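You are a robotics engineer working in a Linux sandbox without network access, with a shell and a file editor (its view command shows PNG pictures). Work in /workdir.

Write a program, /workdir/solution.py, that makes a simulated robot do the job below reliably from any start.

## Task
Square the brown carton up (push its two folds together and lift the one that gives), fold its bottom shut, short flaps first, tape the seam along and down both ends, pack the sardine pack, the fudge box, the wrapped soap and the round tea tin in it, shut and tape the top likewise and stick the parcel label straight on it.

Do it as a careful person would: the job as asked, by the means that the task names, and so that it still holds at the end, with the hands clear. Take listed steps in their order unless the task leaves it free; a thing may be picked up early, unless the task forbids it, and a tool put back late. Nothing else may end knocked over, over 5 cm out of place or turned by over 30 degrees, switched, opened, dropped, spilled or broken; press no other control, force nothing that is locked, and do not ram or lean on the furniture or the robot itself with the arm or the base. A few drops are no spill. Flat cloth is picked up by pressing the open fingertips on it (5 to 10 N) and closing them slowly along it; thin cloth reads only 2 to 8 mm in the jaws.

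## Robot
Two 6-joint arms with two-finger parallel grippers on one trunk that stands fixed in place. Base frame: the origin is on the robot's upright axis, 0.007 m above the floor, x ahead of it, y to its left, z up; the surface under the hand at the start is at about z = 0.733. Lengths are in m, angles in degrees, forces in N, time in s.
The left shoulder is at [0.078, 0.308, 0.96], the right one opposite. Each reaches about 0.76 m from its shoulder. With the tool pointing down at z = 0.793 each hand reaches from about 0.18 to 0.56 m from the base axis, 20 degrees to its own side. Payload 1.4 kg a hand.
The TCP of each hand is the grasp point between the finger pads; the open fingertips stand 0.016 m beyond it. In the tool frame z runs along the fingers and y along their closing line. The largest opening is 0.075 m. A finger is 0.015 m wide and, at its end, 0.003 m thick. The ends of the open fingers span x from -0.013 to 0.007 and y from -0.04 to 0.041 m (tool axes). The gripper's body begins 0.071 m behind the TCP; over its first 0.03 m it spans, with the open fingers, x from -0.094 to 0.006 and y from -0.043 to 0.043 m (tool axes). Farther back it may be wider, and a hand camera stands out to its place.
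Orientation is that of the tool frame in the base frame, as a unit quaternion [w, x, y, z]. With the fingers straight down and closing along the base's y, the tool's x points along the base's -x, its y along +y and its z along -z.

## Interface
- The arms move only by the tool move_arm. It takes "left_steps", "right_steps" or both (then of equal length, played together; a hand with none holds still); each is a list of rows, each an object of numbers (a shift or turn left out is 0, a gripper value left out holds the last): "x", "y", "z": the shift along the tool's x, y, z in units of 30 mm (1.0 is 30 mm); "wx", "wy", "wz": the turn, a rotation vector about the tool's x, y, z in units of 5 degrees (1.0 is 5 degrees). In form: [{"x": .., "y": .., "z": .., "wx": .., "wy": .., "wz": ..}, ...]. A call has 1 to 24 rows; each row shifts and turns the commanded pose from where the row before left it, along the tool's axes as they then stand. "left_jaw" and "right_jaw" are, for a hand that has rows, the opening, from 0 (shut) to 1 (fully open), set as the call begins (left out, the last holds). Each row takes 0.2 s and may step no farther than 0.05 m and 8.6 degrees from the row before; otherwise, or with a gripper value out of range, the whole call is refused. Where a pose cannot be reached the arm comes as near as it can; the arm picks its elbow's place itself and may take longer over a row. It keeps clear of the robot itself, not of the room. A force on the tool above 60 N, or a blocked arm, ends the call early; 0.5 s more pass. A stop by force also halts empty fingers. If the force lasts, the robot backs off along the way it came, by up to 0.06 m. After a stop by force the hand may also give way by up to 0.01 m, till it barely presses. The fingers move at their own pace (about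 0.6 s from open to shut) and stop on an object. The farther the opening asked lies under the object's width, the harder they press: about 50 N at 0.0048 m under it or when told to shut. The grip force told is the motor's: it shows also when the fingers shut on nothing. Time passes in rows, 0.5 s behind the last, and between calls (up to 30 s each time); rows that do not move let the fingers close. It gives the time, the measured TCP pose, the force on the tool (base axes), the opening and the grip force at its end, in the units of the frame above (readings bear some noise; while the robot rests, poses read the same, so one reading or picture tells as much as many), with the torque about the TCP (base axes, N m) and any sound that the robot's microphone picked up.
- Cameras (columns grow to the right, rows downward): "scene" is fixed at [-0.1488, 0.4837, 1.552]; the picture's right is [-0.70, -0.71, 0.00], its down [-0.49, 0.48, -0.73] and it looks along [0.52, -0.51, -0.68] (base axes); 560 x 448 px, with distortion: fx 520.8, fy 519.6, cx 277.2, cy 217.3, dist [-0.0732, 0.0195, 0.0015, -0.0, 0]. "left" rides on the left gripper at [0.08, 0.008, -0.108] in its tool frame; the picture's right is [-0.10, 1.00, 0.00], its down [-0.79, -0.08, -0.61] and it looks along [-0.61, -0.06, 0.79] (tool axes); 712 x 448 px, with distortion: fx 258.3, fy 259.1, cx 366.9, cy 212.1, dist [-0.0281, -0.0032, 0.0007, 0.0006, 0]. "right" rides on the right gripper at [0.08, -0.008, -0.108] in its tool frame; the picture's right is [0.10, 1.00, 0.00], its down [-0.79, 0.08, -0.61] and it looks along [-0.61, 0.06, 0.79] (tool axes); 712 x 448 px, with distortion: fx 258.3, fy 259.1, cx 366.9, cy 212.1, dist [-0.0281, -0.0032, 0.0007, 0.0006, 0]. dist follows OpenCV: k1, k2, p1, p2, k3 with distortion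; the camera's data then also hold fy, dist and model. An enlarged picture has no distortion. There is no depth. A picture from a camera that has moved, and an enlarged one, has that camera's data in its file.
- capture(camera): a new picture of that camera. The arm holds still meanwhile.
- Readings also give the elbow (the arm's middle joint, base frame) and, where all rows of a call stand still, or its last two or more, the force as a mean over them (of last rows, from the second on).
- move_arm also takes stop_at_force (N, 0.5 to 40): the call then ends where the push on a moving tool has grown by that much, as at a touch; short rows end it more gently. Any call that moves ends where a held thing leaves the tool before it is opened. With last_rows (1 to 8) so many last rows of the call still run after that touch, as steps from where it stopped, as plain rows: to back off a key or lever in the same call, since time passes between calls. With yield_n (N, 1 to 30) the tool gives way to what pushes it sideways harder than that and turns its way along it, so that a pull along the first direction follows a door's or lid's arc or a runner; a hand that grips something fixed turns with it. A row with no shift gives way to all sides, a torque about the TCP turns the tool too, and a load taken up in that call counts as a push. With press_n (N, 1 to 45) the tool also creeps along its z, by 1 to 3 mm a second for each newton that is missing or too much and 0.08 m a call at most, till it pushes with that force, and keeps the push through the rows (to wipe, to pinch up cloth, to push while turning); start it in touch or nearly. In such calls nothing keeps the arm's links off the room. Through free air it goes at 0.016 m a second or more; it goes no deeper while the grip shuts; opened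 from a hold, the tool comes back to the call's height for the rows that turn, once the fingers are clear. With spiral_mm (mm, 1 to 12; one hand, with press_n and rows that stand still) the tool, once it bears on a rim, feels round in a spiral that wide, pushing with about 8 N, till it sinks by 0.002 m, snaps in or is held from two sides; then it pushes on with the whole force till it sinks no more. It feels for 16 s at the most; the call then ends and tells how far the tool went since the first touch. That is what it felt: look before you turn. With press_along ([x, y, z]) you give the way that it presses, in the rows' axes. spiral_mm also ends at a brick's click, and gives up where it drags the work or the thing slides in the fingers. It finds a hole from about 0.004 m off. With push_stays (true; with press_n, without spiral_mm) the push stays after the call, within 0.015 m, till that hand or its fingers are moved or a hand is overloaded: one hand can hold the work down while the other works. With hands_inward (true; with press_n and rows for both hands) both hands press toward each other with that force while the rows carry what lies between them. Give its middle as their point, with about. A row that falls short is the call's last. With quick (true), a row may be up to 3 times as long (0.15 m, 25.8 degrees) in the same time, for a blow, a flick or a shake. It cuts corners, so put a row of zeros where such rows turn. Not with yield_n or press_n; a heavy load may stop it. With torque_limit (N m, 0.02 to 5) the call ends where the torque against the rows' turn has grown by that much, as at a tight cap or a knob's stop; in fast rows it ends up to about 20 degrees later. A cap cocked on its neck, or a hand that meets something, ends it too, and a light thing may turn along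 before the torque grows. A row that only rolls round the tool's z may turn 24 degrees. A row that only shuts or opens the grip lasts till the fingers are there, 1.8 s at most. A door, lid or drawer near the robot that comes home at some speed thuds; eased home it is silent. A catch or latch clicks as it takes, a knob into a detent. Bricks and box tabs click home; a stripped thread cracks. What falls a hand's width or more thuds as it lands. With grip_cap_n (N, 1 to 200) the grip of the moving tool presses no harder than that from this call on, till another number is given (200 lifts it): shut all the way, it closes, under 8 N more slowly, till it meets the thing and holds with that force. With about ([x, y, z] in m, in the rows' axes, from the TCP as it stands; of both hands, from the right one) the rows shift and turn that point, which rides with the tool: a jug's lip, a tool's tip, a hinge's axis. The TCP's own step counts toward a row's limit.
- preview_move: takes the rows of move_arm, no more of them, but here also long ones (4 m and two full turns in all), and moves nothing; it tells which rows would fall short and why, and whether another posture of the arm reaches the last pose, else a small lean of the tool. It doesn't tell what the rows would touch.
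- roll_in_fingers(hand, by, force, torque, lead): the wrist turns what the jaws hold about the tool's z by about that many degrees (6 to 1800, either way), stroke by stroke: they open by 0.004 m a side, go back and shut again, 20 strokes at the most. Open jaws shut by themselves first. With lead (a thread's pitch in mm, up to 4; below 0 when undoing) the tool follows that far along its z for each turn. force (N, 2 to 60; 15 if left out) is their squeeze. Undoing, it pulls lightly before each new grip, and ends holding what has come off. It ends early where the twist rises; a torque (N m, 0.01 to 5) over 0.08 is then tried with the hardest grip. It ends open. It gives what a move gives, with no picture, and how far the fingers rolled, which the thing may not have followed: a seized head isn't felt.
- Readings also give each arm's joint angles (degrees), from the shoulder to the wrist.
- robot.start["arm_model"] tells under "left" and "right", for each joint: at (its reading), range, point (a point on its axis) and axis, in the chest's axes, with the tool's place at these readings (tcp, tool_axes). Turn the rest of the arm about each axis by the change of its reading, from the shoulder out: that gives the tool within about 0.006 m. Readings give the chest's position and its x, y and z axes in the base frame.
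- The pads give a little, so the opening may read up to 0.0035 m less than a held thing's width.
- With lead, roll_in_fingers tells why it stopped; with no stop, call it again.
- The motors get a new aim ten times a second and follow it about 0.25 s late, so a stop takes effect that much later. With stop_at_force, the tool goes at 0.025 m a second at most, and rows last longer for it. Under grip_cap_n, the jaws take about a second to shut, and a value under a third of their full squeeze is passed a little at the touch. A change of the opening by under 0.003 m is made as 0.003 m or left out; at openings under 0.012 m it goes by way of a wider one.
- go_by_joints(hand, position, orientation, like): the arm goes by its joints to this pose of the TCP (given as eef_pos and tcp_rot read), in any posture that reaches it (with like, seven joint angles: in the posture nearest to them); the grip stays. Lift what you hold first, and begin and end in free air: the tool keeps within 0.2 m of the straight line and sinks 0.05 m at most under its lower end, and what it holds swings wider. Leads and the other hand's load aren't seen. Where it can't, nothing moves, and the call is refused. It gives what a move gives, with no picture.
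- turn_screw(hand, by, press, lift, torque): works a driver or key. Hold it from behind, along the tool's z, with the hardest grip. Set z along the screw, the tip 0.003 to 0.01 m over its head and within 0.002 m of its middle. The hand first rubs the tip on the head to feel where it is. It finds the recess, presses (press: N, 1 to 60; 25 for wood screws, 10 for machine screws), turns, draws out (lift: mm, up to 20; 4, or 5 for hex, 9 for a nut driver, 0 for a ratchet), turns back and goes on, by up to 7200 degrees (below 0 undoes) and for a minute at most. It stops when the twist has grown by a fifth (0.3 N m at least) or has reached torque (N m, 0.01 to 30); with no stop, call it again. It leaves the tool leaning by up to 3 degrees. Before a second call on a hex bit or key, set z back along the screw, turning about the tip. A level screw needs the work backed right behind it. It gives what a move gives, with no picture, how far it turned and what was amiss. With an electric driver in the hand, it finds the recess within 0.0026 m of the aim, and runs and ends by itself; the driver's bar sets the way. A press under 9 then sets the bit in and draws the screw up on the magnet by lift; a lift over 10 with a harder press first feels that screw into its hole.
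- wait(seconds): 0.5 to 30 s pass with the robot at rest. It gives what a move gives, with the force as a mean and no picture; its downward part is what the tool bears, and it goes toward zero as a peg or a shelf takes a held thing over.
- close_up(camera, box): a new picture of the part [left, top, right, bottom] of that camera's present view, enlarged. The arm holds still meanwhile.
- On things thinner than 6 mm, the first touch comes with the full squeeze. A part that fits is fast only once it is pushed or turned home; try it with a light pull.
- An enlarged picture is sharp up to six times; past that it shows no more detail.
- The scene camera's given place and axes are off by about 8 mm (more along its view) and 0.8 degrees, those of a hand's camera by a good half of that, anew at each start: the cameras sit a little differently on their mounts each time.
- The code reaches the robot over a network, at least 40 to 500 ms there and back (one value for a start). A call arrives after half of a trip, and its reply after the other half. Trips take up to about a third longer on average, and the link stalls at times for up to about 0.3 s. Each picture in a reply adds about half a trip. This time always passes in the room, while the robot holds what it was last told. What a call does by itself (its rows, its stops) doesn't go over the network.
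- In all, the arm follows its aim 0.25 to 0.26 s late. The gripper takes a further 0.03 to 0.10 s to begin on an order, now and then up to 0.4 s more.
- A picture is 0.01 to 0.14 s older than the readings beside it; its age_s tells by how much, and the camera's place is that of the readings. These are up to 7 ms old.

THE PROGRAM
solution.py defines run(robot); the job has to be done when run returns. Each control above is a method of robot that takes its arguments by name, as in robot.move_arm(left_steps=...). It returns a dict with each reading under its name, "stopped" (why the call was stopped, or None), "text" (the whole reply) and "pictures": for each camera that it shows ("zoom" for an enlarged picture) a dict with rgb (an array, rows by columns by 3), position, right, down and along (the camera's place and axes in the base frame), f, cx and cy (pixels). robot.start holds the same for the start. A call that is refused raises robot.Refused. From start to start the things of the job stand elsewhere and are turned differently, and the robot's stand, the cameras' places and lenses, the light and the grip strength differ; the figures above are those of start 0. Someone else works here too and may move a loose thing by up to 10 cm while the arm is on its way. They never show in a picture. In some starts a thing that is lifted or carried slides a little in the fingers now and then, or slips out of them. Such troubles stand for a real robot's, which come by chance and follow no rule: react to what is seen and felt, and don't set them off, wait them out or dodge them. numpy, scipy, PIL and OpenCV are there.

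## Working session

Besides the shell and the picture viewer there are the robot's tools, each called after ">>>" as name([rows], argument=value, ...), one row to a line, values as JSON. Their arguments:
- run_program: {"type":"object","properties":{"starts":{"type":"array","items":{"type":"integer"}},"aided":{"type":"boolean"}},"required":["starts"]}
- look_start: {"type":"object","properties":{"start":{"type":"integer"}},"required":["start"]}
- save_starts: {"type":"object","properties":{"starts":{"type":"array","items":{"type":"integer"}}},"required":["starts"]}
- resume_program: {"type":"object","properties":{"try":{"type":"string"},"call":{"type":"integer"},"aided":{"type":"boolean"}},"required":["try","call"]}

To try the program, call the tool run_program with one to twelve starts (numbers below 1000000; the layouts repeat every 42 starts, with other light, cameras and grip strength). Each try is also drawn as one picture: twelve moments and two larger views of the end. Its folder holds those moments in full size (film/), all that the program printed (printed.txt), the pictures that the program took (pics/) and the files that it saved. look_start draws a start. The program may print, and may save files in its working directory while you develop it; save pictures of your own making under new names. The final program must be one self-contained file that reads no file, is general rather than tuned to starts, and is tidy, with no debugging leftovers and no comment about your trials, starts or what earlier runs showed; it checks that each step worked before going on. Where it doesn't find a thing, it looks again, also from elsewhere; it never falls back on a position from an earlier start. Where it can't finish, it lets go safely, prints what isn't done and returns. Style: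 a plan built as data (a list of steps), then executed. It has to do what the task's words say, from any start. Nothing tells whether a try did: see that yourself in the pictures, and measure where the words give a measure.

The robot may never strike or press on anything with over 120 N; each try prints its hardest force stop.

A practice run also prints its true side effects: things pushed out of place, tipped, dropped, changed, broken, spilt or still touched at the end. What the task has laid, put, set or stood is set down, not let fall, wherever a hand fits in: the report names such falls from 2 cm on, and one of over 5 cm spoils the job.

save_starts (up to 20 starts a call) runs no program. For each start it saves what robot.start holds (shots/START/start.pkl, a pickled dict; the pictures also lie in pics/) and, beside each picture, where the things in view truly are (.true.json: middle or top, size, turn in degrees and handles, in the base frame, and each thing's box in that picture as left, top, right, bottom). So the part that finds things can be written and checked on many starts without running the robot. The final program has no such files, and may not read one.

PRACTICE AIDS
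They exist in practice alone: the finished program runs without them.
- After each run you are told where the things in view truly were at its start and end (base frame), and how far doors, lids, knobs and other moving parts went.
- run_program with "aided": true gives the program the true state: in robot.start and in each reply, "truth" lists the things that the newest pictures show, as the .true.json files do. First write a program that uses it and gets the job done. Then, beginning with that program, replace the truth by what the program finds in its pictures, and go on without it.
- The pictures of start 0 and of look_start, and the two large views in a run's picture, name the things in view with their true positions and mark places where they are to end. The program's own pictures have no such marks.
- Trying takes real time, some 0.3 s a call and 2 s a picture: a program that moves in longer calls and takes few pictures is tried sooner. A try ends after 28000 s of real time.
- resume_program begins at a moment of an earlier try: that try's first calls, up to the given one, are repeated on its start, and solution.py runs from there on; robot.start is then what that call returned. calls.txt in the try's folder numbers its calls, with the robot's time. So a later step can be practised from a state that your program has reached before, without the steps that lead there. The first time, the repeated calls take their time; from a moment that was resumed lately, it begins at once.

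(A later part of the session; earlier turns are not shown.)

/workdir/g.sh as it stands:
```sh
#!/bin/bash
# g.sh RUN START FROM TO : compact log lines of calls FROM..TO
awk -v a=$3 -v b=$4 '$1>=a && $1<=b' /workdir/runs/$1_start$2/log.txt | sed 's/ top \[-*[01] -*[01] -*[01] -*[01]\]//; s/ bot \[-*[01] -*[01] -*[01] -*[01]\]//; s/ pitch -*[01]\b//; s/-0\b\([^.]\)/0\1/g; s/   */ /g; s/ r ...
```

```bash
cd /workdir; grep -n "STEP\|FAILED" runs/096_start2/log.txt | cut -c1-150 | head -10; n=$(grep "STEP 2" runs/096_start2/log.txt | head -1 | cut -d' ' -f1); m=$(grep "STEP 3" runs/096_start2/log.txt | head -1 | cut -d' ' -f1); W=170 ./g.sh 096 2 $n $m | head -80; sed -n 1,42p p/former.py; grep -n "def " p/former.py | head -20
```

```text
11:44 STEP 1 calibrate | sim 78 wall 119 cpu 26
42:120 STEP 2 lay_handy | sim 213 wall 230 cpu 32
56:161 FAILED open_up the carton did not open (open_up:350 break_open:232)
61:181 STEP 2 lay_handy | sim 305 wall 309 cpu 40
76:222 FAILED open_up the carton did not open (open_up:350 break_open:232)
91:259 STEP 2 lay_handy | sim 433 wall 420 cpu 49
107:299 FAILED open_up the carton did not open (open_up:350 break_open:232)
112:319 STEP 2 lay_handy | sim 518 wall 500 cpu 56
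144:412 STEP 3 open_up | sim 673 wall 653 cpu 65
159:468 STEP 4 square | sim 773 wall 790 cpu 78
120 see 0.88/0.88 388 [342 -194 89] yaw 72 roll 90 c 2 top [0 0 0 2] bot [-1 -1 0 2] ERR [-2 0 2] 0.1 [0 0 0 0 2 -1 -1 0 2]
120 opening cost 1.42
120 STEP 2 lay_handy | sim 213 wall 230 cpu 32
126 see 0.87/0.87 384 [341 -194 89] yaw 72 roll 90 c 2 top [0 0 0 2] bot [-1 0 0 2] ERR [-2 0 2] 0.1 [0 0 0 0 2 -1 0 0 2]
126 folds ((l 0.1) (r 1))
133 see 0.83/0.83 188 [341 -194 89] yaw 72 roll 90 c 2 top [0 0 2 2] bot [-1 1 2 2] ERR [-2 1 1] 0.2 [0 0 0 2 2 -1 1 2 2]
135 table felt (([0 -4 4] [0 0 -3]) ([2 3 4] [0 0 -3]))
145 (2 11.9 409 (([104 -10 3] [-4 -13 -4]) ([-305 3 2] [4 11 0]))) TRUE [340 -206 87] yaw 71 roll 90 c 2
146 (3 17 409 (([102 -9 4] [-5 -17 -4]) ([-302 4 27] [6 15 -2]))) TRUE [340 -207 87] yaw 71 roll 90 c 10
147 (4 15 404 (([103 -10 3] [-4 -14 -4]) ([-297 3 49] [3 12 -1]))) TRUE [340 -206 88] yaw 71 roll 90 c 17 bot [0 2 -1 0]
148 (5 10 402 (([106 -10 5] [-2 -9 -5]) ([-292 3 70] [2 8 4]))) TRUE [339 -204 93] yaw 71 roll 89 c 10
149 (6 7.14 327 (([87 -3 -1] [0 1 -1]) ([-218 13 134] [1 0 -1]))) TRUE [329 -229 87] yaw 74 roll 90 c 2
150 (7 5 305 (([89 -4 0] [1 3 -1]) ([-186 6 147] [0 0 0]))) TRUE [329 -229 87] yaw 74 roll 90 c 2
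151 (8 1.97 267 (([93 -5 0] [1 3 0]) ([-146 5 134] [1 1 -1]))) TRUE [329 -229 87] yaw 74 roll 90 c 2
152 (9 1.5 240 (([93 -5 0] [1 3 0]) ([-115 4 133] [0 0 0]))) TRUE [329 -229 87] yaw 74 roll 90 c 2
161 see 0.81/0.81 240 [328 -224 88] yaw 74 roll 90 c 3 top [0 -1 0 3] ERR [-1 5 1] 0.1 [1 0 -1 0 2 0 -2 0 -1]
161 FAILED open_up the carton did not open (open_up:350 break_open:232)
164 at failure TRUE [329 -229 87] yaw 74 roll 90 c 2
175 see 0.84/0.84 361 [329 -228 89] yaw 74 roll 90 c 2 bot [0 0 0 2] ERR [-1 1 2] 0
181 see 0.84/0.84 340 [329 -228 89] yaw 74 roll 90 c 2 bot [0 0 0 3] ERR [-1 0 1] -0.1 [0 0 -1 0 0 1 0 0 2]
181 opening cost 1.81
181 STEP 2 lay_handy | sim 305 wall 309 cpu 40
187 see 0.85/0.85 343 [329 -228 88] yaw 74 roll 90 c 2 bot [0 0 0 4] ERR [-1 0 1] -0.1 [0 0 -1 0 0 1 0 0 3]
187 folds ((l 0.1) (r 1.2))
193 see 0.80/0.80 188 [326 -226 90] yaw 74 roll 90 c 2 bot [-1 0 0 3] ERR [-3 3 2] 0.3 [0 -1 -1 0 1 0 0 0 2]
195 table felt (([2 -6 4] [0 -1 -3]) ([2 2 1] [0 1 -4]))
206 (2 14 402 (([103 -11 3] [-4 -15 -4]) ([-298 -7 3] [4 13 1]))) TRUE [325 -240 87] yaw 74 roll 90 c 2
207 strain left:(94 18) right:(112 28) 3
207 (3 20 402 (([99 -11 4] [-5 -19 -3]) ([-297 -6 30] [6 19 -3]))) TRUE [323 -242 87] yaw 75 roll 90 c 11
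208 (4 15 399 (([101 -11 3] [-4 -14 -3]) ([-292 -8 56] [3 13 -1]))) TRUE [323 -240 91] yaw 75 roll 89 c 16 bot [-1 0 -3 1]
209 (5 10 400 (([104 -11 1] [-2 -9 -4]) ([-288 -8 82] [3 10 2]))) TRUE [312 -226 106] yaw 76 roll 80 pitch -5 c 11 bot [-8 0 -6 1]
210 (6 7.14 326 (([96 -8 1] [0 -2 -1]) ([-208 2 137] [0 0 0]))) TRUE [319 -253 89] yaw 78 roll 90 c 2
211 (7 5 307 (([98 -9 1] [0 0 -2]) ([-176 -3 154] [0 0 -1]))) TRUE [319 -253 89] yaw 78 roll 90 c 2
212 (8 1.97 268 (([98 -9 1] [0 1 0]) ([-138 -5 139] [1 0 -2]))) TRUE [319 -253 89] yaw 78 roll 90 c 2
213 (9 1.5 243 (([98 -9 1] [0 1 0]) ([-111 -6 136] [1 1 -1]))) TRUE [319 -253 89] yaw 78 roll 90 c 2
222 see 0.82/0.82 231 [318 -249 88] yaw 78 roll 90 c 3 ERR [-2 3 1] 0.2
222 FAILED open_up the carton did not open (open_up:350 break_open:232)
225 at failure TRUE [320 -252 87] yaw 78 roll 90 c 2
236 see 0.85/0.85 391 [318 -251 89] yaw 78 roll 90 c 2 bot [0 -1 0 3] ERR [-1 0 2] 0.1 [0 1 0 0 0 0 -1 0 2]
242 see 0.84/0.84 371 [318 -252 88] yaw 78 roll 90 c 2 bot [0 -1 0 4] ERR [-1 0 1] 0.1 [0 1 0 0 0 0 -1 0 3]
242 opening cost 3.86
242 nudge [4.03] -0.835 right 0.0782 [342 -196] 78.3
247 table felt (([3 -1 2] [0 0 -2]))
248 push -1 [1 -2 0] [0 0 0]
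249 push -1 [1 5 0] [0 1 -1]
250 push -1 [1 5 0] [1 1 -1]
251 push -1 [1 6 0] [0 1 -1]
252 push -1 [1 4 1] [0 1 0]
253 push -1 [1 6 1] [0 1 0]
259 see 0.84/0.84 376 [342 -200 89] yaw 77 roll 90 c 2 bot [0 0 0 5] ERR [-1 0 1] -0.1 [0 1 0 0 0 0 0 0 5]
259 opening cost 1.58
259 STEP 2 lay_handy | sim 433 wall 420 cpu 49
265 see 0.84/0.84 359 [342 -200 89] yaw 77 roll 90 c 2 bot [-1 0 0 7] ERR [0 0 1] -0.2 [0 1 0 0 -1 -1 0 0 7]
265 folds ((l 0.1) (r 1.3))
273 see 0.82/0.82 200 [341 -198 89] yaw 77 roll 90 c 2 bot [-3 1 0 7] ERR [-1 2 2] 0.2 [0 -1 -1 0 0 -3 1 0 7]
275 table felt (([2 -4 4] [0 -1 -3]) ([2 2 2] [1 1 -4]))
283 strain left:(85 15) right:(104 26) 4
283 (2 16.1 404 (([102 -16 3] [-4 -17 -3]) ([-298 12 3] [4 15 0]))) TRUE [341 -213 87] yaw 76 roll 90 c 2
284 strain left:(109 21) right:(120 30) 3
284 (3 23 403 (([100 -16 4] [-6 -22 -3]) ([-294 14 30] [6 21 -4]))) TRUE [342 -213 87] yaw 75 roll 90 c 11
285 (4 15 401 (([103 -16 2] [-3 -14 -3]) ([-292 11 57] [3 12 -1]))) TRUE [342 -212 90] yaw 76 roll 89 c 17 bot [0 4 -3 0]
286 (5 10 400 (([106 -16 2] [-2 -10 -4]) ([-286 12 80] [3 10 3]))) TRUE [332 -198 105] yaw 77 roll 81 pitch -5 c 13 bot [-7 8 -7 0]
287 (6 7.14 328 (([98 -14 2] [0 -2 -1]) ([-208 21 135] [0 0 0]))) TRUE [339 -224 92] yaw 79 roll 90 pitch 2 c 2
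288 (7 5 308 (([100 -15 1] [0 -1 -1]) ([-175 14 153] [-1 0 0]))) TRUE [339 -224 91] yaw 79 roll 90 pitch 2 c 2
289 (8 1.97 271 (([103 -15 1] [0 -1 -1]) ([-140 14 135] [0 0 0]))) TRUE [340 -221 87] yaw 79 roll 90 c 2
290 (9 1.5 246 (([102 -15 1] [0 -1 -1]) ([-111 12 133] [0 -1 1]))) TRUE [340 -221 87] yaw 79 roll 90 c 2
299 see 0.82/0.82 234 [338 -219 88] yaw 79 roll 90 c 3 bot [-1 0 0 4] ERR [-2 3 1] 0.1 [1 1 0 0 0 0 0 0 4]
299 FAILED open_up the carton did not open (open_up:350 break_open:232)
302 at failure TRUE [340 -221 87] yaw 79 roll 90 c 2
313 see 0.85/0.85 365 [339 -221 89] yaw 79 roll 90 c 2 bot [0 0 0 4] ERR [-1 0 2] -0.1 [0 1 0 0 0 0 -1 0 4]
319 see 0.86/0.86 371 [339 -221 89] yaw 79 roll 90 c 2 bot [0 -1 0 4] ERR [-1 0 1] -0.2 [0 1 0 0 -1 0 -1 0 4]
319 opening cost 2.07
319 STEP 2 lay_handy | sim 518 wall 500 cpu 56
325 see 0.86/0.86 371 [339 -221 88] yaw 79 roll 90 c 2 bot [0 -1 0 5] ERR [-1 0 1] -0.1 [0 1 0 0 0 0 -1 0 4]
325 folds ((l 0.1) (r 1.2))
331 see 0.76/0.76 230 [338 -218 89] yaw 79 roll 90 c 2 bot [-1 -1 1 4] ERR [-1 3 2] 0.1 [0 -1 -1 0 0 -1 -1 1 4]
333 table felt (([1 -5 3] [0 -1 -3]) ([2 1 2] [0 0 -4]))
344 strain left:(84 17) right:(113 28) 4
344 (2 18.2 401 (([102 -7 3] [-4 -19 -3]) ([-295 12 4] [4 17 1]))) TRUE [339 -232 87] yaw 79 roll 90 c 2
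345 strain left:(112 24) right:(137 35) 3
from mover import *

# ---------------------------------------------------------------- forming the carton

# The corners of the shut fingers' tip, and the ways in which the fingers' edges run from them.
TIP_CORNERS, FINGER_EDGES = grid((0.0075, -0.0075), (-0.003, 0.003), [0]), grid((0, -1), (-0.29, 0.29), [-1])
PINCH, LOOSE, ASTRIDE, CARTON_WEIGHT = 0.05, 0.018, 0.046, 1.4

# The corner's angle in the flat carton, when the newly opened one is let go, and from where it springs back to square.
FLAT, SPRUNG, OVERBENT = 2, 60, 135.5

# Where both arms reach all round the flat carton: x, y and the heading of its length.
OPENING_SPOT = np.array([0.43, -0.24, 80])

# The same for the standing carton, whose best heading depends on the work.
WORK_SPOT, FOLDING, TAPING = np.array([0.41, -0.2]), 116, 128


def sheared(carton, corner, share=0.5):
    """The carton with another corner angle; it stays in place this share of the way from its front wall to its back wall."""
    other = bent(carton, {"corner": corner})
    shift = carton_plates(carton)["back"].pose[:3, 3] - carton_plates(other)["back"].pose[:3, 3]
    return other._replace(pose=pose(share * shift) @ other.pose)


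def tipped(carton):
    """The lying carton, with its bottom end raised."""
    edge = apply(carton.pose, [0, -(WIDTH + CARD) / 2, HEIGHT / 2 + FLAP])
    return carton._replace(pose=pose(edge, rot(carton.pose[:3, 0], 25)) @ pose(-edge) @ carton.pose)


def astride(corner):
    """The opening of jaws astride a fold with this angle."""
    return ASTRIDE * np.interp(corner, (55, 90, 105), (0.62, 1, 1.2))


def slant(turns, outward):
    """By how many degrees the shut fingers' foremost edge leans outward from upright."""
    edges = turns @ FINGER_EDGES.T
    return np.degrees(np.arctan2(outward @ edges, Z @ edges)).min(-1)


19:def sheared(carton, corner, share=0.5):
26:def tipped(carton):
32:def astride(corner):
37:def slant(turns, outward):
43:def tip_on(point, turns, *normals):
51:    def fold_push(self, side, carton, angles, other=None, but=()):
74:    def fold_pushes(self, carton, angles, but=()):
78:    def straddle(self, carton, angles, other=None, but=()):
92:    def feel_table(self, choices):
102:    def opening_cost(self, carton):
109:    def nudge_plan(self, carton, trouble):
120:        def badness(P):
124:        def squeeze(P):
129:        def plan(n):
146:    def lay_handy(self, attempt):
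178:    def push_folds(self, goals, span, force, corner, speed=0.07, rest=0, **options):
184:    def leave_fold(self, span):
188:    def seat_tips(self, choices):
202:    def break_open(self, carton, attempt):
211:        def goals(n):
```

```bash
cd /workdir; wc -l p/*.py; cat p/closer.py
```

```text
   142 p/arms.py
   238 p/closer.py
   401 p/former.py
   119 p/geometry.py
   183 p/handler.py
    85 p/harness.py
   116 p/job.py
   128 p/labeller.py
   115 p/models.py
   180 p/mover.py
    98 p/packer.py
   206 p/planner.py
   245 p/rig.py
   250 p/sight.py
   137 p/survey.py
   178 p/taper.py
    19 p/trace_dev.py
   100 p/turner.py
  2940 total
from former import *

# ---------------------------------------------------------------- folding the flaps shut

# What it usually takes at a fingertip to fold a flap, and the most that is tried.
SHORT_FORCES, LONG_FORCES = (3.5, 9), (6.5, 14)

# A long flap keeps the short ones down when it is half shut. Two that are no more than ajar can be pressed shut with one open hand.
HALF_SHUT, AJAR = 50, 40

# The middle of the fingers' slanting backs, in the tool frame.
BACKS = np.array([-0.048, 0, -0.0235])


def spring_back(most):
    """The angle at which a flap comes to rest after it was folded this far."""
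    return 0.66 * (most - 12)


def seam_frame(carton):
    """A level frame in the middle of the upper end's shut face, with x along the seam towards the robot's left."""
    along = unit(carton.pose[:3, 0] * [1, 1, 0])
    middle = np.mean([carton_plates(carton)[wall].pose[:3, 3] for wall in WALLS], 0) + (HEIGHT + CARD) / 2 * Z
    return pose(middle, axes(Z, along * np.sign(along @ [-0.5, 0.87, 0])))


def touching(plate, points, turns):
    """Tool poses with the shut tips at points on a plate, backed off till the hand just touches it; and by how far."""
    balls, poses = np.vstack(hand_parts(0)), tip_at(apply(plate.pose, points), turns)
    local = carry(inv(plate.pose) @ poses, balls)
    over = (np.abs(local[..., 0]) < plate.half[0] + 0.004) & (np.abs(local[..., 2]) < plate.half[2] + 0.006)
    back = np.where(over, plate.half[1] + balls[:, 3] - local[..., 1], 0).max(-1)
    return pose(back[..., None] * plate.pose[:3, 1]) @ poses, back


class Closer(Former):
    """Folds an end of the carton shut."""

    def stroke(self, side, hinge, cartons, turns, spots, prefer, others, swept=()):
        """The best way for a hand to come to a flap and push it through the carton's states, while the other arm takes these postures.

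        Of the turns, one is picked for the stroke's second half, and then another to begin with."""
        plates = [carton_plates(carton) for carton in cartons]
        flaps, solids, count = [P.pop(hinge) for P in plates], self.solids("carton"), len(cartons)
        plates[-1].update(enumerate(swept))

        def stages_for(numbers, runs, spots):
            poses, backs = zip(*[touching(flaps[n], spots, R) for n, R in zip(numbers, runs)])
            stages = [Stage(P, 0, solids, list(plates[n].values()), other=others[n]) for n, P in zip(numbers, poses)]
            return stages, (np.array(backs) ** 2).mean(0) / 0.015 ** 2

        stages, cost = stages_for(range(count // 2 + 1, count), [turns] * count, spots)
        best = self.choose(side, stages, prefer + cost).index
        swing = logm(turns[best].T @ turns)
        near = np.flatnonzero((np.linalg.norm(swing, axis=1) < 1) & (spots == spots[best]).all(1))
        shares = np.clip(1.2 - 1.2 * np.arange(count) / (count // 2 + 1), 0, 1)
        stages, cost = stages_for(range(count), [turns[best] @ expm(share * swing[near]) for share in shares], spots[best])
        outward = flaps[0].pose[:3, 1]
        coming = [Stage(pose(0.03 * outward + 0.05 * Z) @ stages[0].poses, 0, solids + shape("carton", cartons[0]), other=others[0]),
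                  stages[0]._replace(poses=pose(0.015 * outward) @ stages[0].poses)]
        return self.choose(side, coming + stages, 0.5 * (prefer[near] + prefer[best]) + cost + (swing[near] ** 2).sum(1))

    def short_strokes(self, carton, end, most):
        """The hands push the short flaps towards each other at their middles, which leaves the carton square and in place."""
        along, plates = seam_frame(carton)[:3, 0], carton_plates(carton)
        hinges = [(wall, end) for wall in sorted(SHORT, key=lambda wall: -plates[wall].pose[:3, 3] @ along)]
        cartons = [bent(carton, dict(zip(hinges, pair))) for pair in np.linspace([angle(carton, hinge) for hinge in hinges], most, 9)]
        choices, others, spots = [], [None] * 9, np.tile((0.06 - FLAP / 2) * Z, (len(ANY_TURN), 1))
        for side, hinge in zip(SIDES, hinges):
            choices.append(self.stroke(side, hinge, cartons, ANY_TURN, spots, np.zeros(len(spots)), others))
            others = self.arms[side].inverse(choices[-1].poses[2:])[0]
        return hinges, cartons, choices

    def bridge(self, carton, hinge, others):
        """The right hand's way to hold both short flaps down with its fingers' slanting backs, while the left one bends a long flap."""
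        S = seam_frame(carton)
        aside = -carton_plates(carton)[hinge[0]].pose[:3, 1]
        lean, twist, off = grid(range(-12, 13, 4), range(-20, 21, 4), (0.014, 0.02, 0.026, 0.032, 0.038)).T
        turns = S[:3, :3] @ rot(Z, 180 + twist) @ rot(X, lean) @ rot(Y, 225)
        down = pose(S[:3, 3] + off[:, None] * aside - 0.001 * Z - turns @ BACKS, turns)
        held = carton_plates(bent(carton, {hinge: HALF_SHUT}))
        stages = [Stage(P, 0, self.solids("carton"), [held[wall, hinge[1]] for wall in LONG], other=q) for q in others for P in (pose(0.1 * Z) @ down, down)]
        return self.choose("right", stages, (twist / 30) ** 2 + (lean / 25) ** 2)

    def long_bend(self, carton, hinge, waiting=None):
        """How the left hand bends a long flap in its jaws, which doesn't shove the carton as a push would; and the carton then.

        The right hand holds the short flaps down, unless it is waiting in the given posture on the other long flap."""
        carton = bent(carton, {(wall, hinge[1]): 90 for wall in SHORT})
        if angle(carton, hinge) > HALF_SHUT + 15:
            return [], carton
        cartons = [bent(carton, {hinge: a}) for a in (*np.linspace(angle(carton, hinge), HALF_SHUT, 3), HALF_SHUT + 21)]
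        if flap_angles(carton, LONG, hinge[1]).max() > 20:
            return [self.pinch_for("left", hinge, cartons, [waiting] * 5, slip_out=True)], cartons[-1]
        waiting = self.arms["right"].inverse(self.bridge(carton, hinge, [None]).poses[1])[0]
        pinch = self.pinch_for("left", hinge, cartons, [waiting] * 4, slip_out=True)
        return [pinch, self.bridge(carton, hinge, self.arms["left"].inverse(pinch.poses[[1, 3]])[0])], cartons[-1]

    def long_stroke(self, carton, hinge, other=None):
        """The right tip's way to shut a bent long flap, leaving room for the other one to follow; and the carton's states."""
        cartons, along = [bent(carton, {hinge: a}) for a in np.linspace(angle(carton, hinge), 91, 3)], seam_frame(carton)[:3, 0]
        turns, off = np.tile(ANY_TURN, (3, 1, 1)), np.repeat([0.01, -0.015, -0.04], len(ANY_TURN))
        spots = np.outer(off * np.sign(carton_plates(carton)[hinge].pose[:3, 0] @ along), X) + (0.064 - FLAP / 2) * Z
        prefer, facing = 8 * np.maximum(0, 0.4 - turns[:, :, 2] @ along) ** 2 + ((off + 0.02) / 0.05) ** 2, (LONG[hinge[0] == LONG[0]], hinge[1])
        swept = [carton_plates(bent(carton, {facing: a}))[facing] for a in (35, 55, 75) if a > angle(carton, facing)]
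        return self.stroke("right", hinge, cartons, turns, spots, prefer, [other, None, None], swept), cartons

    def long_cost(self, carton, hinges):
        """What it costs to fold the long flaps in this order. One that is bent already should come first.

        Else the far one should: folded last, it catches on the left hand, which drags an empty carton along."""
        drags = carton_plates(carton)[hinges[0][0]].pose[0, 1] < 0 and not self.packed
        cost, waiting = max(0, angle(carton, hinges[1]) - angle(carton, hinges[0]) - 5) / 2 + 4 * drags, None
        for hinge in hinges:
            choices, carton = self.long_bend(carton, hinge, waiting)
            stroke, (*_, carton) = self.long_stroke(carton, hinge)
            cost, waiting = cost + sum(choice.cost for choice in choices + [stroke]), self.arms["right"].inverse(stroke.poses[-1])[0]
        return cost

    def push_flaps(self, hinges, cartons, ways):
        """Take the hands along their ways, a pose for each state of the carton, and push as hard as their flaps need.

        Short flaps wedge between the long ones if the carton isn't quite square; they square it when the push is taken off."""
        hinges, short = dict(zip(ways, hinges)), hinges[0][0] in SHORT
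        force, most = SHORT_FORCES if short else LONG_FORCES
        for n, carton in enumerate(cartons[1:], 1):
            inward = {side: -carton_plates(carton)[hinge].pose[:3, 1] for side, hinge in hinges.items()}
            for _ in range(5):
                self.creep({side: way[n] for side, way in ways.items()}, 0.005, 2, 6, inward, speed=0.06, push={side: force * inward[side] for side in ways})
                behind = np.mean([self.lag(side) @ inward[side] for side in ways])
                log("     push", n, force, [(mm(self.lag(k)), self.effort(k).round()) for k in ways])  #D
                force = np.clip(force + 200 * behind, 2, most)
                if short and behind > 0.004:
                    self.ease(*ways)
                if behind < (0.003 if carton is cartons[-1] else 0.008):
                    rest = {hinge: max(spring_back(angle(carton, hinge)), angle(self.carton, hinge)) for hinge in hinges.values()}
                    self.things["carton"] = bent(self.carton, rest)
                    break
            if n % 2 == (len(cartons) - 1) % 2:  #D
                self.shoot("scene", corners(shape("carton", carton)))  #D
                peek("truth", ([round(angle(carton, h)) for h in hinges.values()]))  #D
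            if behind > 0.015:
                self.move({side: way[n::-1] for side, way in ways.items()})
                raise Failed("a flap does not give")

    def crease_short(self, attempt, end):
        """Bend the short flaps in between the long ones, held in the jaws: a push on them would shove or flatten the carton."""
        for hinge in ((wall, end) for wall in SHORT):
            carton = self.watch()
            if angle(carton, hinge) < 24:
                cartons = [bent(carton, {hinge: a}) for a in (angle(carton, hinge), 25, 42, 57, 33)]
                choice = cheapest(self.pinch_for(side, hinge, cartons) for side in SIDES)
                log("   crease", why(choice))  #D
                self.make_way(choice)
                self.pinch(carton, [choice])
                self.creep({choice.side: choice.poses[2:5]}, 0.003, 2, 4, speed=0.07, push={choice.side: -Z})
                self.wait(2)
                self.shoot("scene")  #D
                peek("truth", (mm(self.lag(choice.side)), self.effort(choice.side).round()))  #D
                self.move({choice.side: choice.poses[5]}, 0.07)
                self.things["carton"] = cartons[-1]
                self.let_go([choice])
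        if flap_angles(self.watch(), SHORT, end).min() < 22:
            raise Failed("a short flap did not stay bent")

    def fold_short(self, attempt, end):
        """Fold the short flaps in, and on beyond shut, so that they spring back as little as may be."""
        carton = self.watch()
        if flap_angles(carton, SHORT, end).min() < 62:
            hinges, cartons, choices = self.short_strokes(carton, end, 132 if end == "bottom" else 116)
            log("   short", why(*choices))  #D
            self.come_to(choices)
            self.check_still(carton)
            self.move({c.side: c.poses[1] for c in choices})
            self.creep({c.side: c.poses[2] for c in choices}, 0.003, 2, 4, speed=0.06)
            self.push_flaps(hinges, cartons, {c.side: c.poses[2:] for c in choices})
            self.wait(2)
            back = [n for n, c in enumerate(cartons, 2) if angle(c, hinges[0]) > 90][::-1]
            self.move({c.side: [*c.poses[back], self.drawn_back(c.side, c.poses[back[-1]], 0.11)] for c in choices})
            self.step_back()
            if flap_angles(self.watch(), SHORT, end).min() < 60 - 3 * attempt:
                raise Failed("the short flaps sprang back too far")

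    def let_rise(self, hinge):
        """Take the right tip off a long flap, along the way on which that springs back."""
        rise = np.array([(0.002, 0.017), (0.009, 0.033), (0.02, 0.05)]) @ [carton_plates(self.carton)[hinge[0]].pose[:3, 1], Z]
        self.bias["right"] = np.zeros(6)
        self.move({"right": self.hand("right")}, rest=1)
        self.move({"right": pose(rise) @ self.hand("right")}, 0.06)
        self.things["carton"] = bent(self.carton, {hinge: spring_back(90)})
        self.move({"right": self.drawn_back("right", self.hand("right"), 0.04)})

    def shut_long(self, hinge, held):
        """Fold a long flap, and leave the right tip on it. That tip may be holding the other one down at first."""
        carton = self.carton
        choices, after = self.long_bend(carton, hinge, held and self.joints("right"))
        log("   long", hinge, why(*choices))  #D
        if choices:
            pinch = choices[0]
            if not held:
                self.make_way(pinch)
            self.pinch(carton, [pinch])
            for bridge in choices[1:]:
                self.come_to([bridge])
                self.creep({"right": bridge.poses[1]}, 0.003, 3, 5, speed=0.07, push={"right": -2 * Z})
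                self.creep({"left": pinch.poses[2:4]}, 0.004, 2, 5, speed=0.05, push={"left": -5 * Z})
                self.move({"right": bridge.poses[0]})
            self.creep({"left": pinch.poses[2 * len(choices):5]}, 0.004, 2, 5, speed=0.05, push={"left": -5 * Z})
            self.shoot("scene", corners(shape("carton", carton)))  #D
            peek("truth", ("bent", mm(self.opening("left")), mm(self.lag("left")), self.effort("left").round()))  #D
            self.things["carton"] = after
        if held:
            self.let_rise(held)
        if angle(self.watch(free=()), hinge) < angle(after, hinge) - 14:
            raise Failed("a long flap did not bend")
        stroke, cartons = self.long_stroke(self.carton, hinge, self.joints("left"))
        self.come_to([stroke])
        self.move({"right": stroke.poses[1]})
        self.creep({"right": stroke.poses[2]}, 0.003, 2, 4, speed=0.06)
        if choices:
            self.move({"right": stroke.poses[2]}, rest=1, push={"right": -7 * Z})
            self.release("left", LOOSE)
            self.move({"left": self.hand("left") @ inv(pinch.poses[-2]) @ pinch.poses[-1]})
        self.push_flaps([hinge], cartons, {"right": stroke.poses[2:]})
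        self.move({"right": stroke.poses[-1]}, rest=4, push={"right": -9 * Z})
        self.things["carton"] = cartons[-1]._replace(pose=self.watch(cartons[-1], free=()).pose)

    def fold_long(self, attempt, end):
        """Fold the long flaps over the short ones."""
        carton = self.watch()
        if flap_angles(carton, LONG, end).min() < AJAR:
            first, second = min(([(wall, end) for wall in walls] for walls in (LONG, LONG[::-1])), key=lambda hinges: self.long_cost(carton, hinges))
            self.shut_long(first, None)
            self.shut_long(second, first)
            self.let_rise(second)
            self.step_back()
            if flap_angles(self.watch(), LONG, end).min() < AJAR:
                raise Failed("the long flaps sprang back too far")
```

```bash
cd /workdir; cat p/job.py; cat mk.sh; cat build.py
```

```text
from labeller import *

# ---------------------------------------------------------------- the plan


class Job(Labeller):
    """Carries out the steps, and gets over mishaps."""

    def carefully(self, action, *arguments):
        """Do something that may fail without ending the job."""
        try:
            action(*arguments)
        except Failed as failure:
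            print(f"  And {failure}.")
            log("  AND", failure)  #D

    def set_down(self):
        """If the hands carry the carton, lower it onto the table."""
        carriers = [side for side in SIDES if self.load[side].weight and not self.load[side].name]
        if carriers:
            landed = resting(self.carton, self.table)
            down, self.things["carton"] = landed.pose @ inv(self.carton.pose), landed
            self.load.update({side: Load() for side in carriers})
            self.move({side: down @ self.hand(side) for side in carriers}, 0.04, push=self.push)

    def draw_back(self, side):
        """Let go of all but what the hand is meant to carry, and raise it a little."""
        load = self.load[side] = self.load[side]._replace(point=TIP)
        if load.name in SQUEEZE and self.opening(side) < 0.012:
            fallen = stances(load.name, self.table)[0]._replace(form=load.thing.form)
            self.things[load.name] = fallen._replace(pose=ground(self.hand(side) @ load.thing.pose, 0) @ fallen.pose)
            self.load[side] = Load()
        self.ease(side)
        if not load.name and 0.001 < self.opening(side) < 0.07:
            self.grip(side, max(0.04, self.opening(side) + 0.015))
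        self.move({side: self.drawn_back(side, self.hand(side), 0.05)}, 0.08)

    def recover(self):
        """After a mishap: free both hands, take them away, and see how the carton stands."""
        self.carefully(self.wait, 2)
        self.carefully(self.set_down)
        for side in sorted(SIDES, key=lambda side: not self.load[side].name):
            self.carefully(self.draw_back, side)
        if self.home:
            for side in SIDES + SIDES[:1]:
                self.carefully(self.step_back, side)
            self.carefully(self.find_carton)

    def put_away(self, side):
        """Set down what the hand still holds."""
        load = self.load[side]
        if load.name == "tape gun":
            self.return_gun(0)
        elif load.name == "label":
            self.lay_label(0)
        elif load.name:
            good = load.thing._replace(pose=ground(self.hand(side), self.table) @ load.grip @ load.thing.pose)
            self.put(side, self.setting_down(load.name, good))
        self.step_back(side)

    def carry_out(self, plan):
        """Gives the steps that could not be done."""
        n, failures = 0, [0] * len(plan)
        n = peek("start") or 0  #D
        while n < len(plan) and max(failures) < TRIES:
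            step = plan[n]
            try:
                self.review()
                step.action(self, failures[n], *step.arguments)
                self.wariness *= not failures[n]
                n += 1
                if peek("checkpoint", self, n, step.action.__name__): return []  #D
            except Failed as failure:
                print(f"Could not {step.what}: {failure}.")
                if peek("failed", self, n, step.action.__name__, failure): return []  #D
                failures[n] += 1
                self.recover()
                n -= step.back * (failures[n] < TRIES)
        for side in SIDES if self.home else ():
            self.carefully(self.put_away, side)
        return plan[n:]


# A step is passed over if its result holds already. When it fails, the work goes on so many steps further back.
Step = namedtuple("Step", "what action arguments back", defaults=((), 0))
TRIES = 4

PLAN = [
    Step("find the things", Job.calibrate),
    Step("lay the flat carton handy", Job.lay_handy),
    Step("open the carton and stand it up", Job.open_up, back=1),
    Step("square the carton", Job.square, back=1),
    Step("crease the short bottom flaps", Job.crease_short, ["bottom"]),
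    Step("fold the short bottom flaps", Job.fold_short, ["bottom"], back=1),
    Step("fold the long bottom flaps", Job.fold_long, ["bottom"], back=1),
    Step("set the carton handy for taping", Job.set_for_taping),
    Step("tape the bottom", Job.tape, ["bottom"], back=1),
    Step("put the tape gun back", Job.return_gun),
    Step("turn the carton over", Job.turn_over),
    *[Step(f"pack the {name}", Job.pack, [name]) for name in GOODS],
    Step("set the carton handy for folding", Job.set_handy),
    Step("crease the short top flaps", Job.crease_short, ["top"], back=1),
    Step("fold the short top flaps", Job.fold_short, ["top"], back=2),
    Step("fold the long top flaps", Job.fold_long, ["top"], back=3),
    Step("set the carton handy for taping", Job.set_for_taping),
    Step("tape the top", Job.tape, ["top"], back=1),
    Step("put the tape gun back", Job.return_gun),
    Step("take the label", Job.take_label),
    Step("lay the label on the carton", Job.lay_label, back=1),
    Step("press the label down", Job.press_label),
]


def run(robot):
    left = Job(robot).carry_out(PLAN)
    print("Not done: " + "; ".join(step.what for step in left) + "." if left else "The parcel is packed, taped and labelled.")
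#!/bin/bash
# mk.sh [stop index] [most failures] : write the dev stub as solution.py (modules are frozen in a snapshot so that p/ may be edited during a run)
S=/workdir/snap/$(date +%s); mkdir -p $S; cp /workdir/p/*.py $S
cat > /workdir/solution.py <<F
import os; os.environ['OPENBLAS_NUM_THREADS']='1'
import sys; sys.path.insert(0,'$S')
from job import *
import harness
def run(robot):
    harness.H.stop,harness.H.most=${1:-99},${2:-99}
    j,i=harness.begin(Job,robot)
    try: log('LEFT',[s.what for s in j.carry_out(PLAN)][:1])
    except Exception: log('CRASH',harness.traceback.format_exc()[-900:])
F
# build.py [out] : join the modules into one self-contained file
import re,sys
ORDER='geometry arms sight models rig planner survey handler mover former closer turner taper packer labeller job'.split()
HEAD='''"""Forms a carton, tapes its bottom, packs four goods in it, tapes its top and labels it.

PLAN, at the end of the file, lists the steps. Each step looks afresh, works out postures that both arms can take,
acts, and checks its result. Things are found by fitting their shapes to the edges in the three cameras' pictures.
Poses are 4 x 4 matrices in the base frame; lengths are in m, forces in N, and angles in degrees, but for joints and nudges.
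"""

'''
parts=[]
for m in ORDER:
    L=[l for l in open(f'/workdir/p/{m}.py').read().split('\n') if not l.rstrip().endswith('#D') and not re.match(r'from (%s) import \*'%'|'.join(ORDER),l)]
    parts.append('\n'.join(L).strip('\n'))
s=HEAD+re.sub(r'(import \w+)\n\n\n+',r'\1\n\n','\n\n\n'.join(parts))+'\n'
assert not re.search(r'\b(log|peek|why|mm)\(',s.replace('np.log(','').replace('math.log(','')),re.findall(r'.*\b(?:log|peek|why|mm)\(.*',s)
compile(s,'solution','exec'); open(sys.argv[1] if len(sys.argv)>1 else '/workdir/solution.py','w').write(s); print(len(s.split('\n')),'lines',max(map(len,s.split('\n'))),'wide')
```

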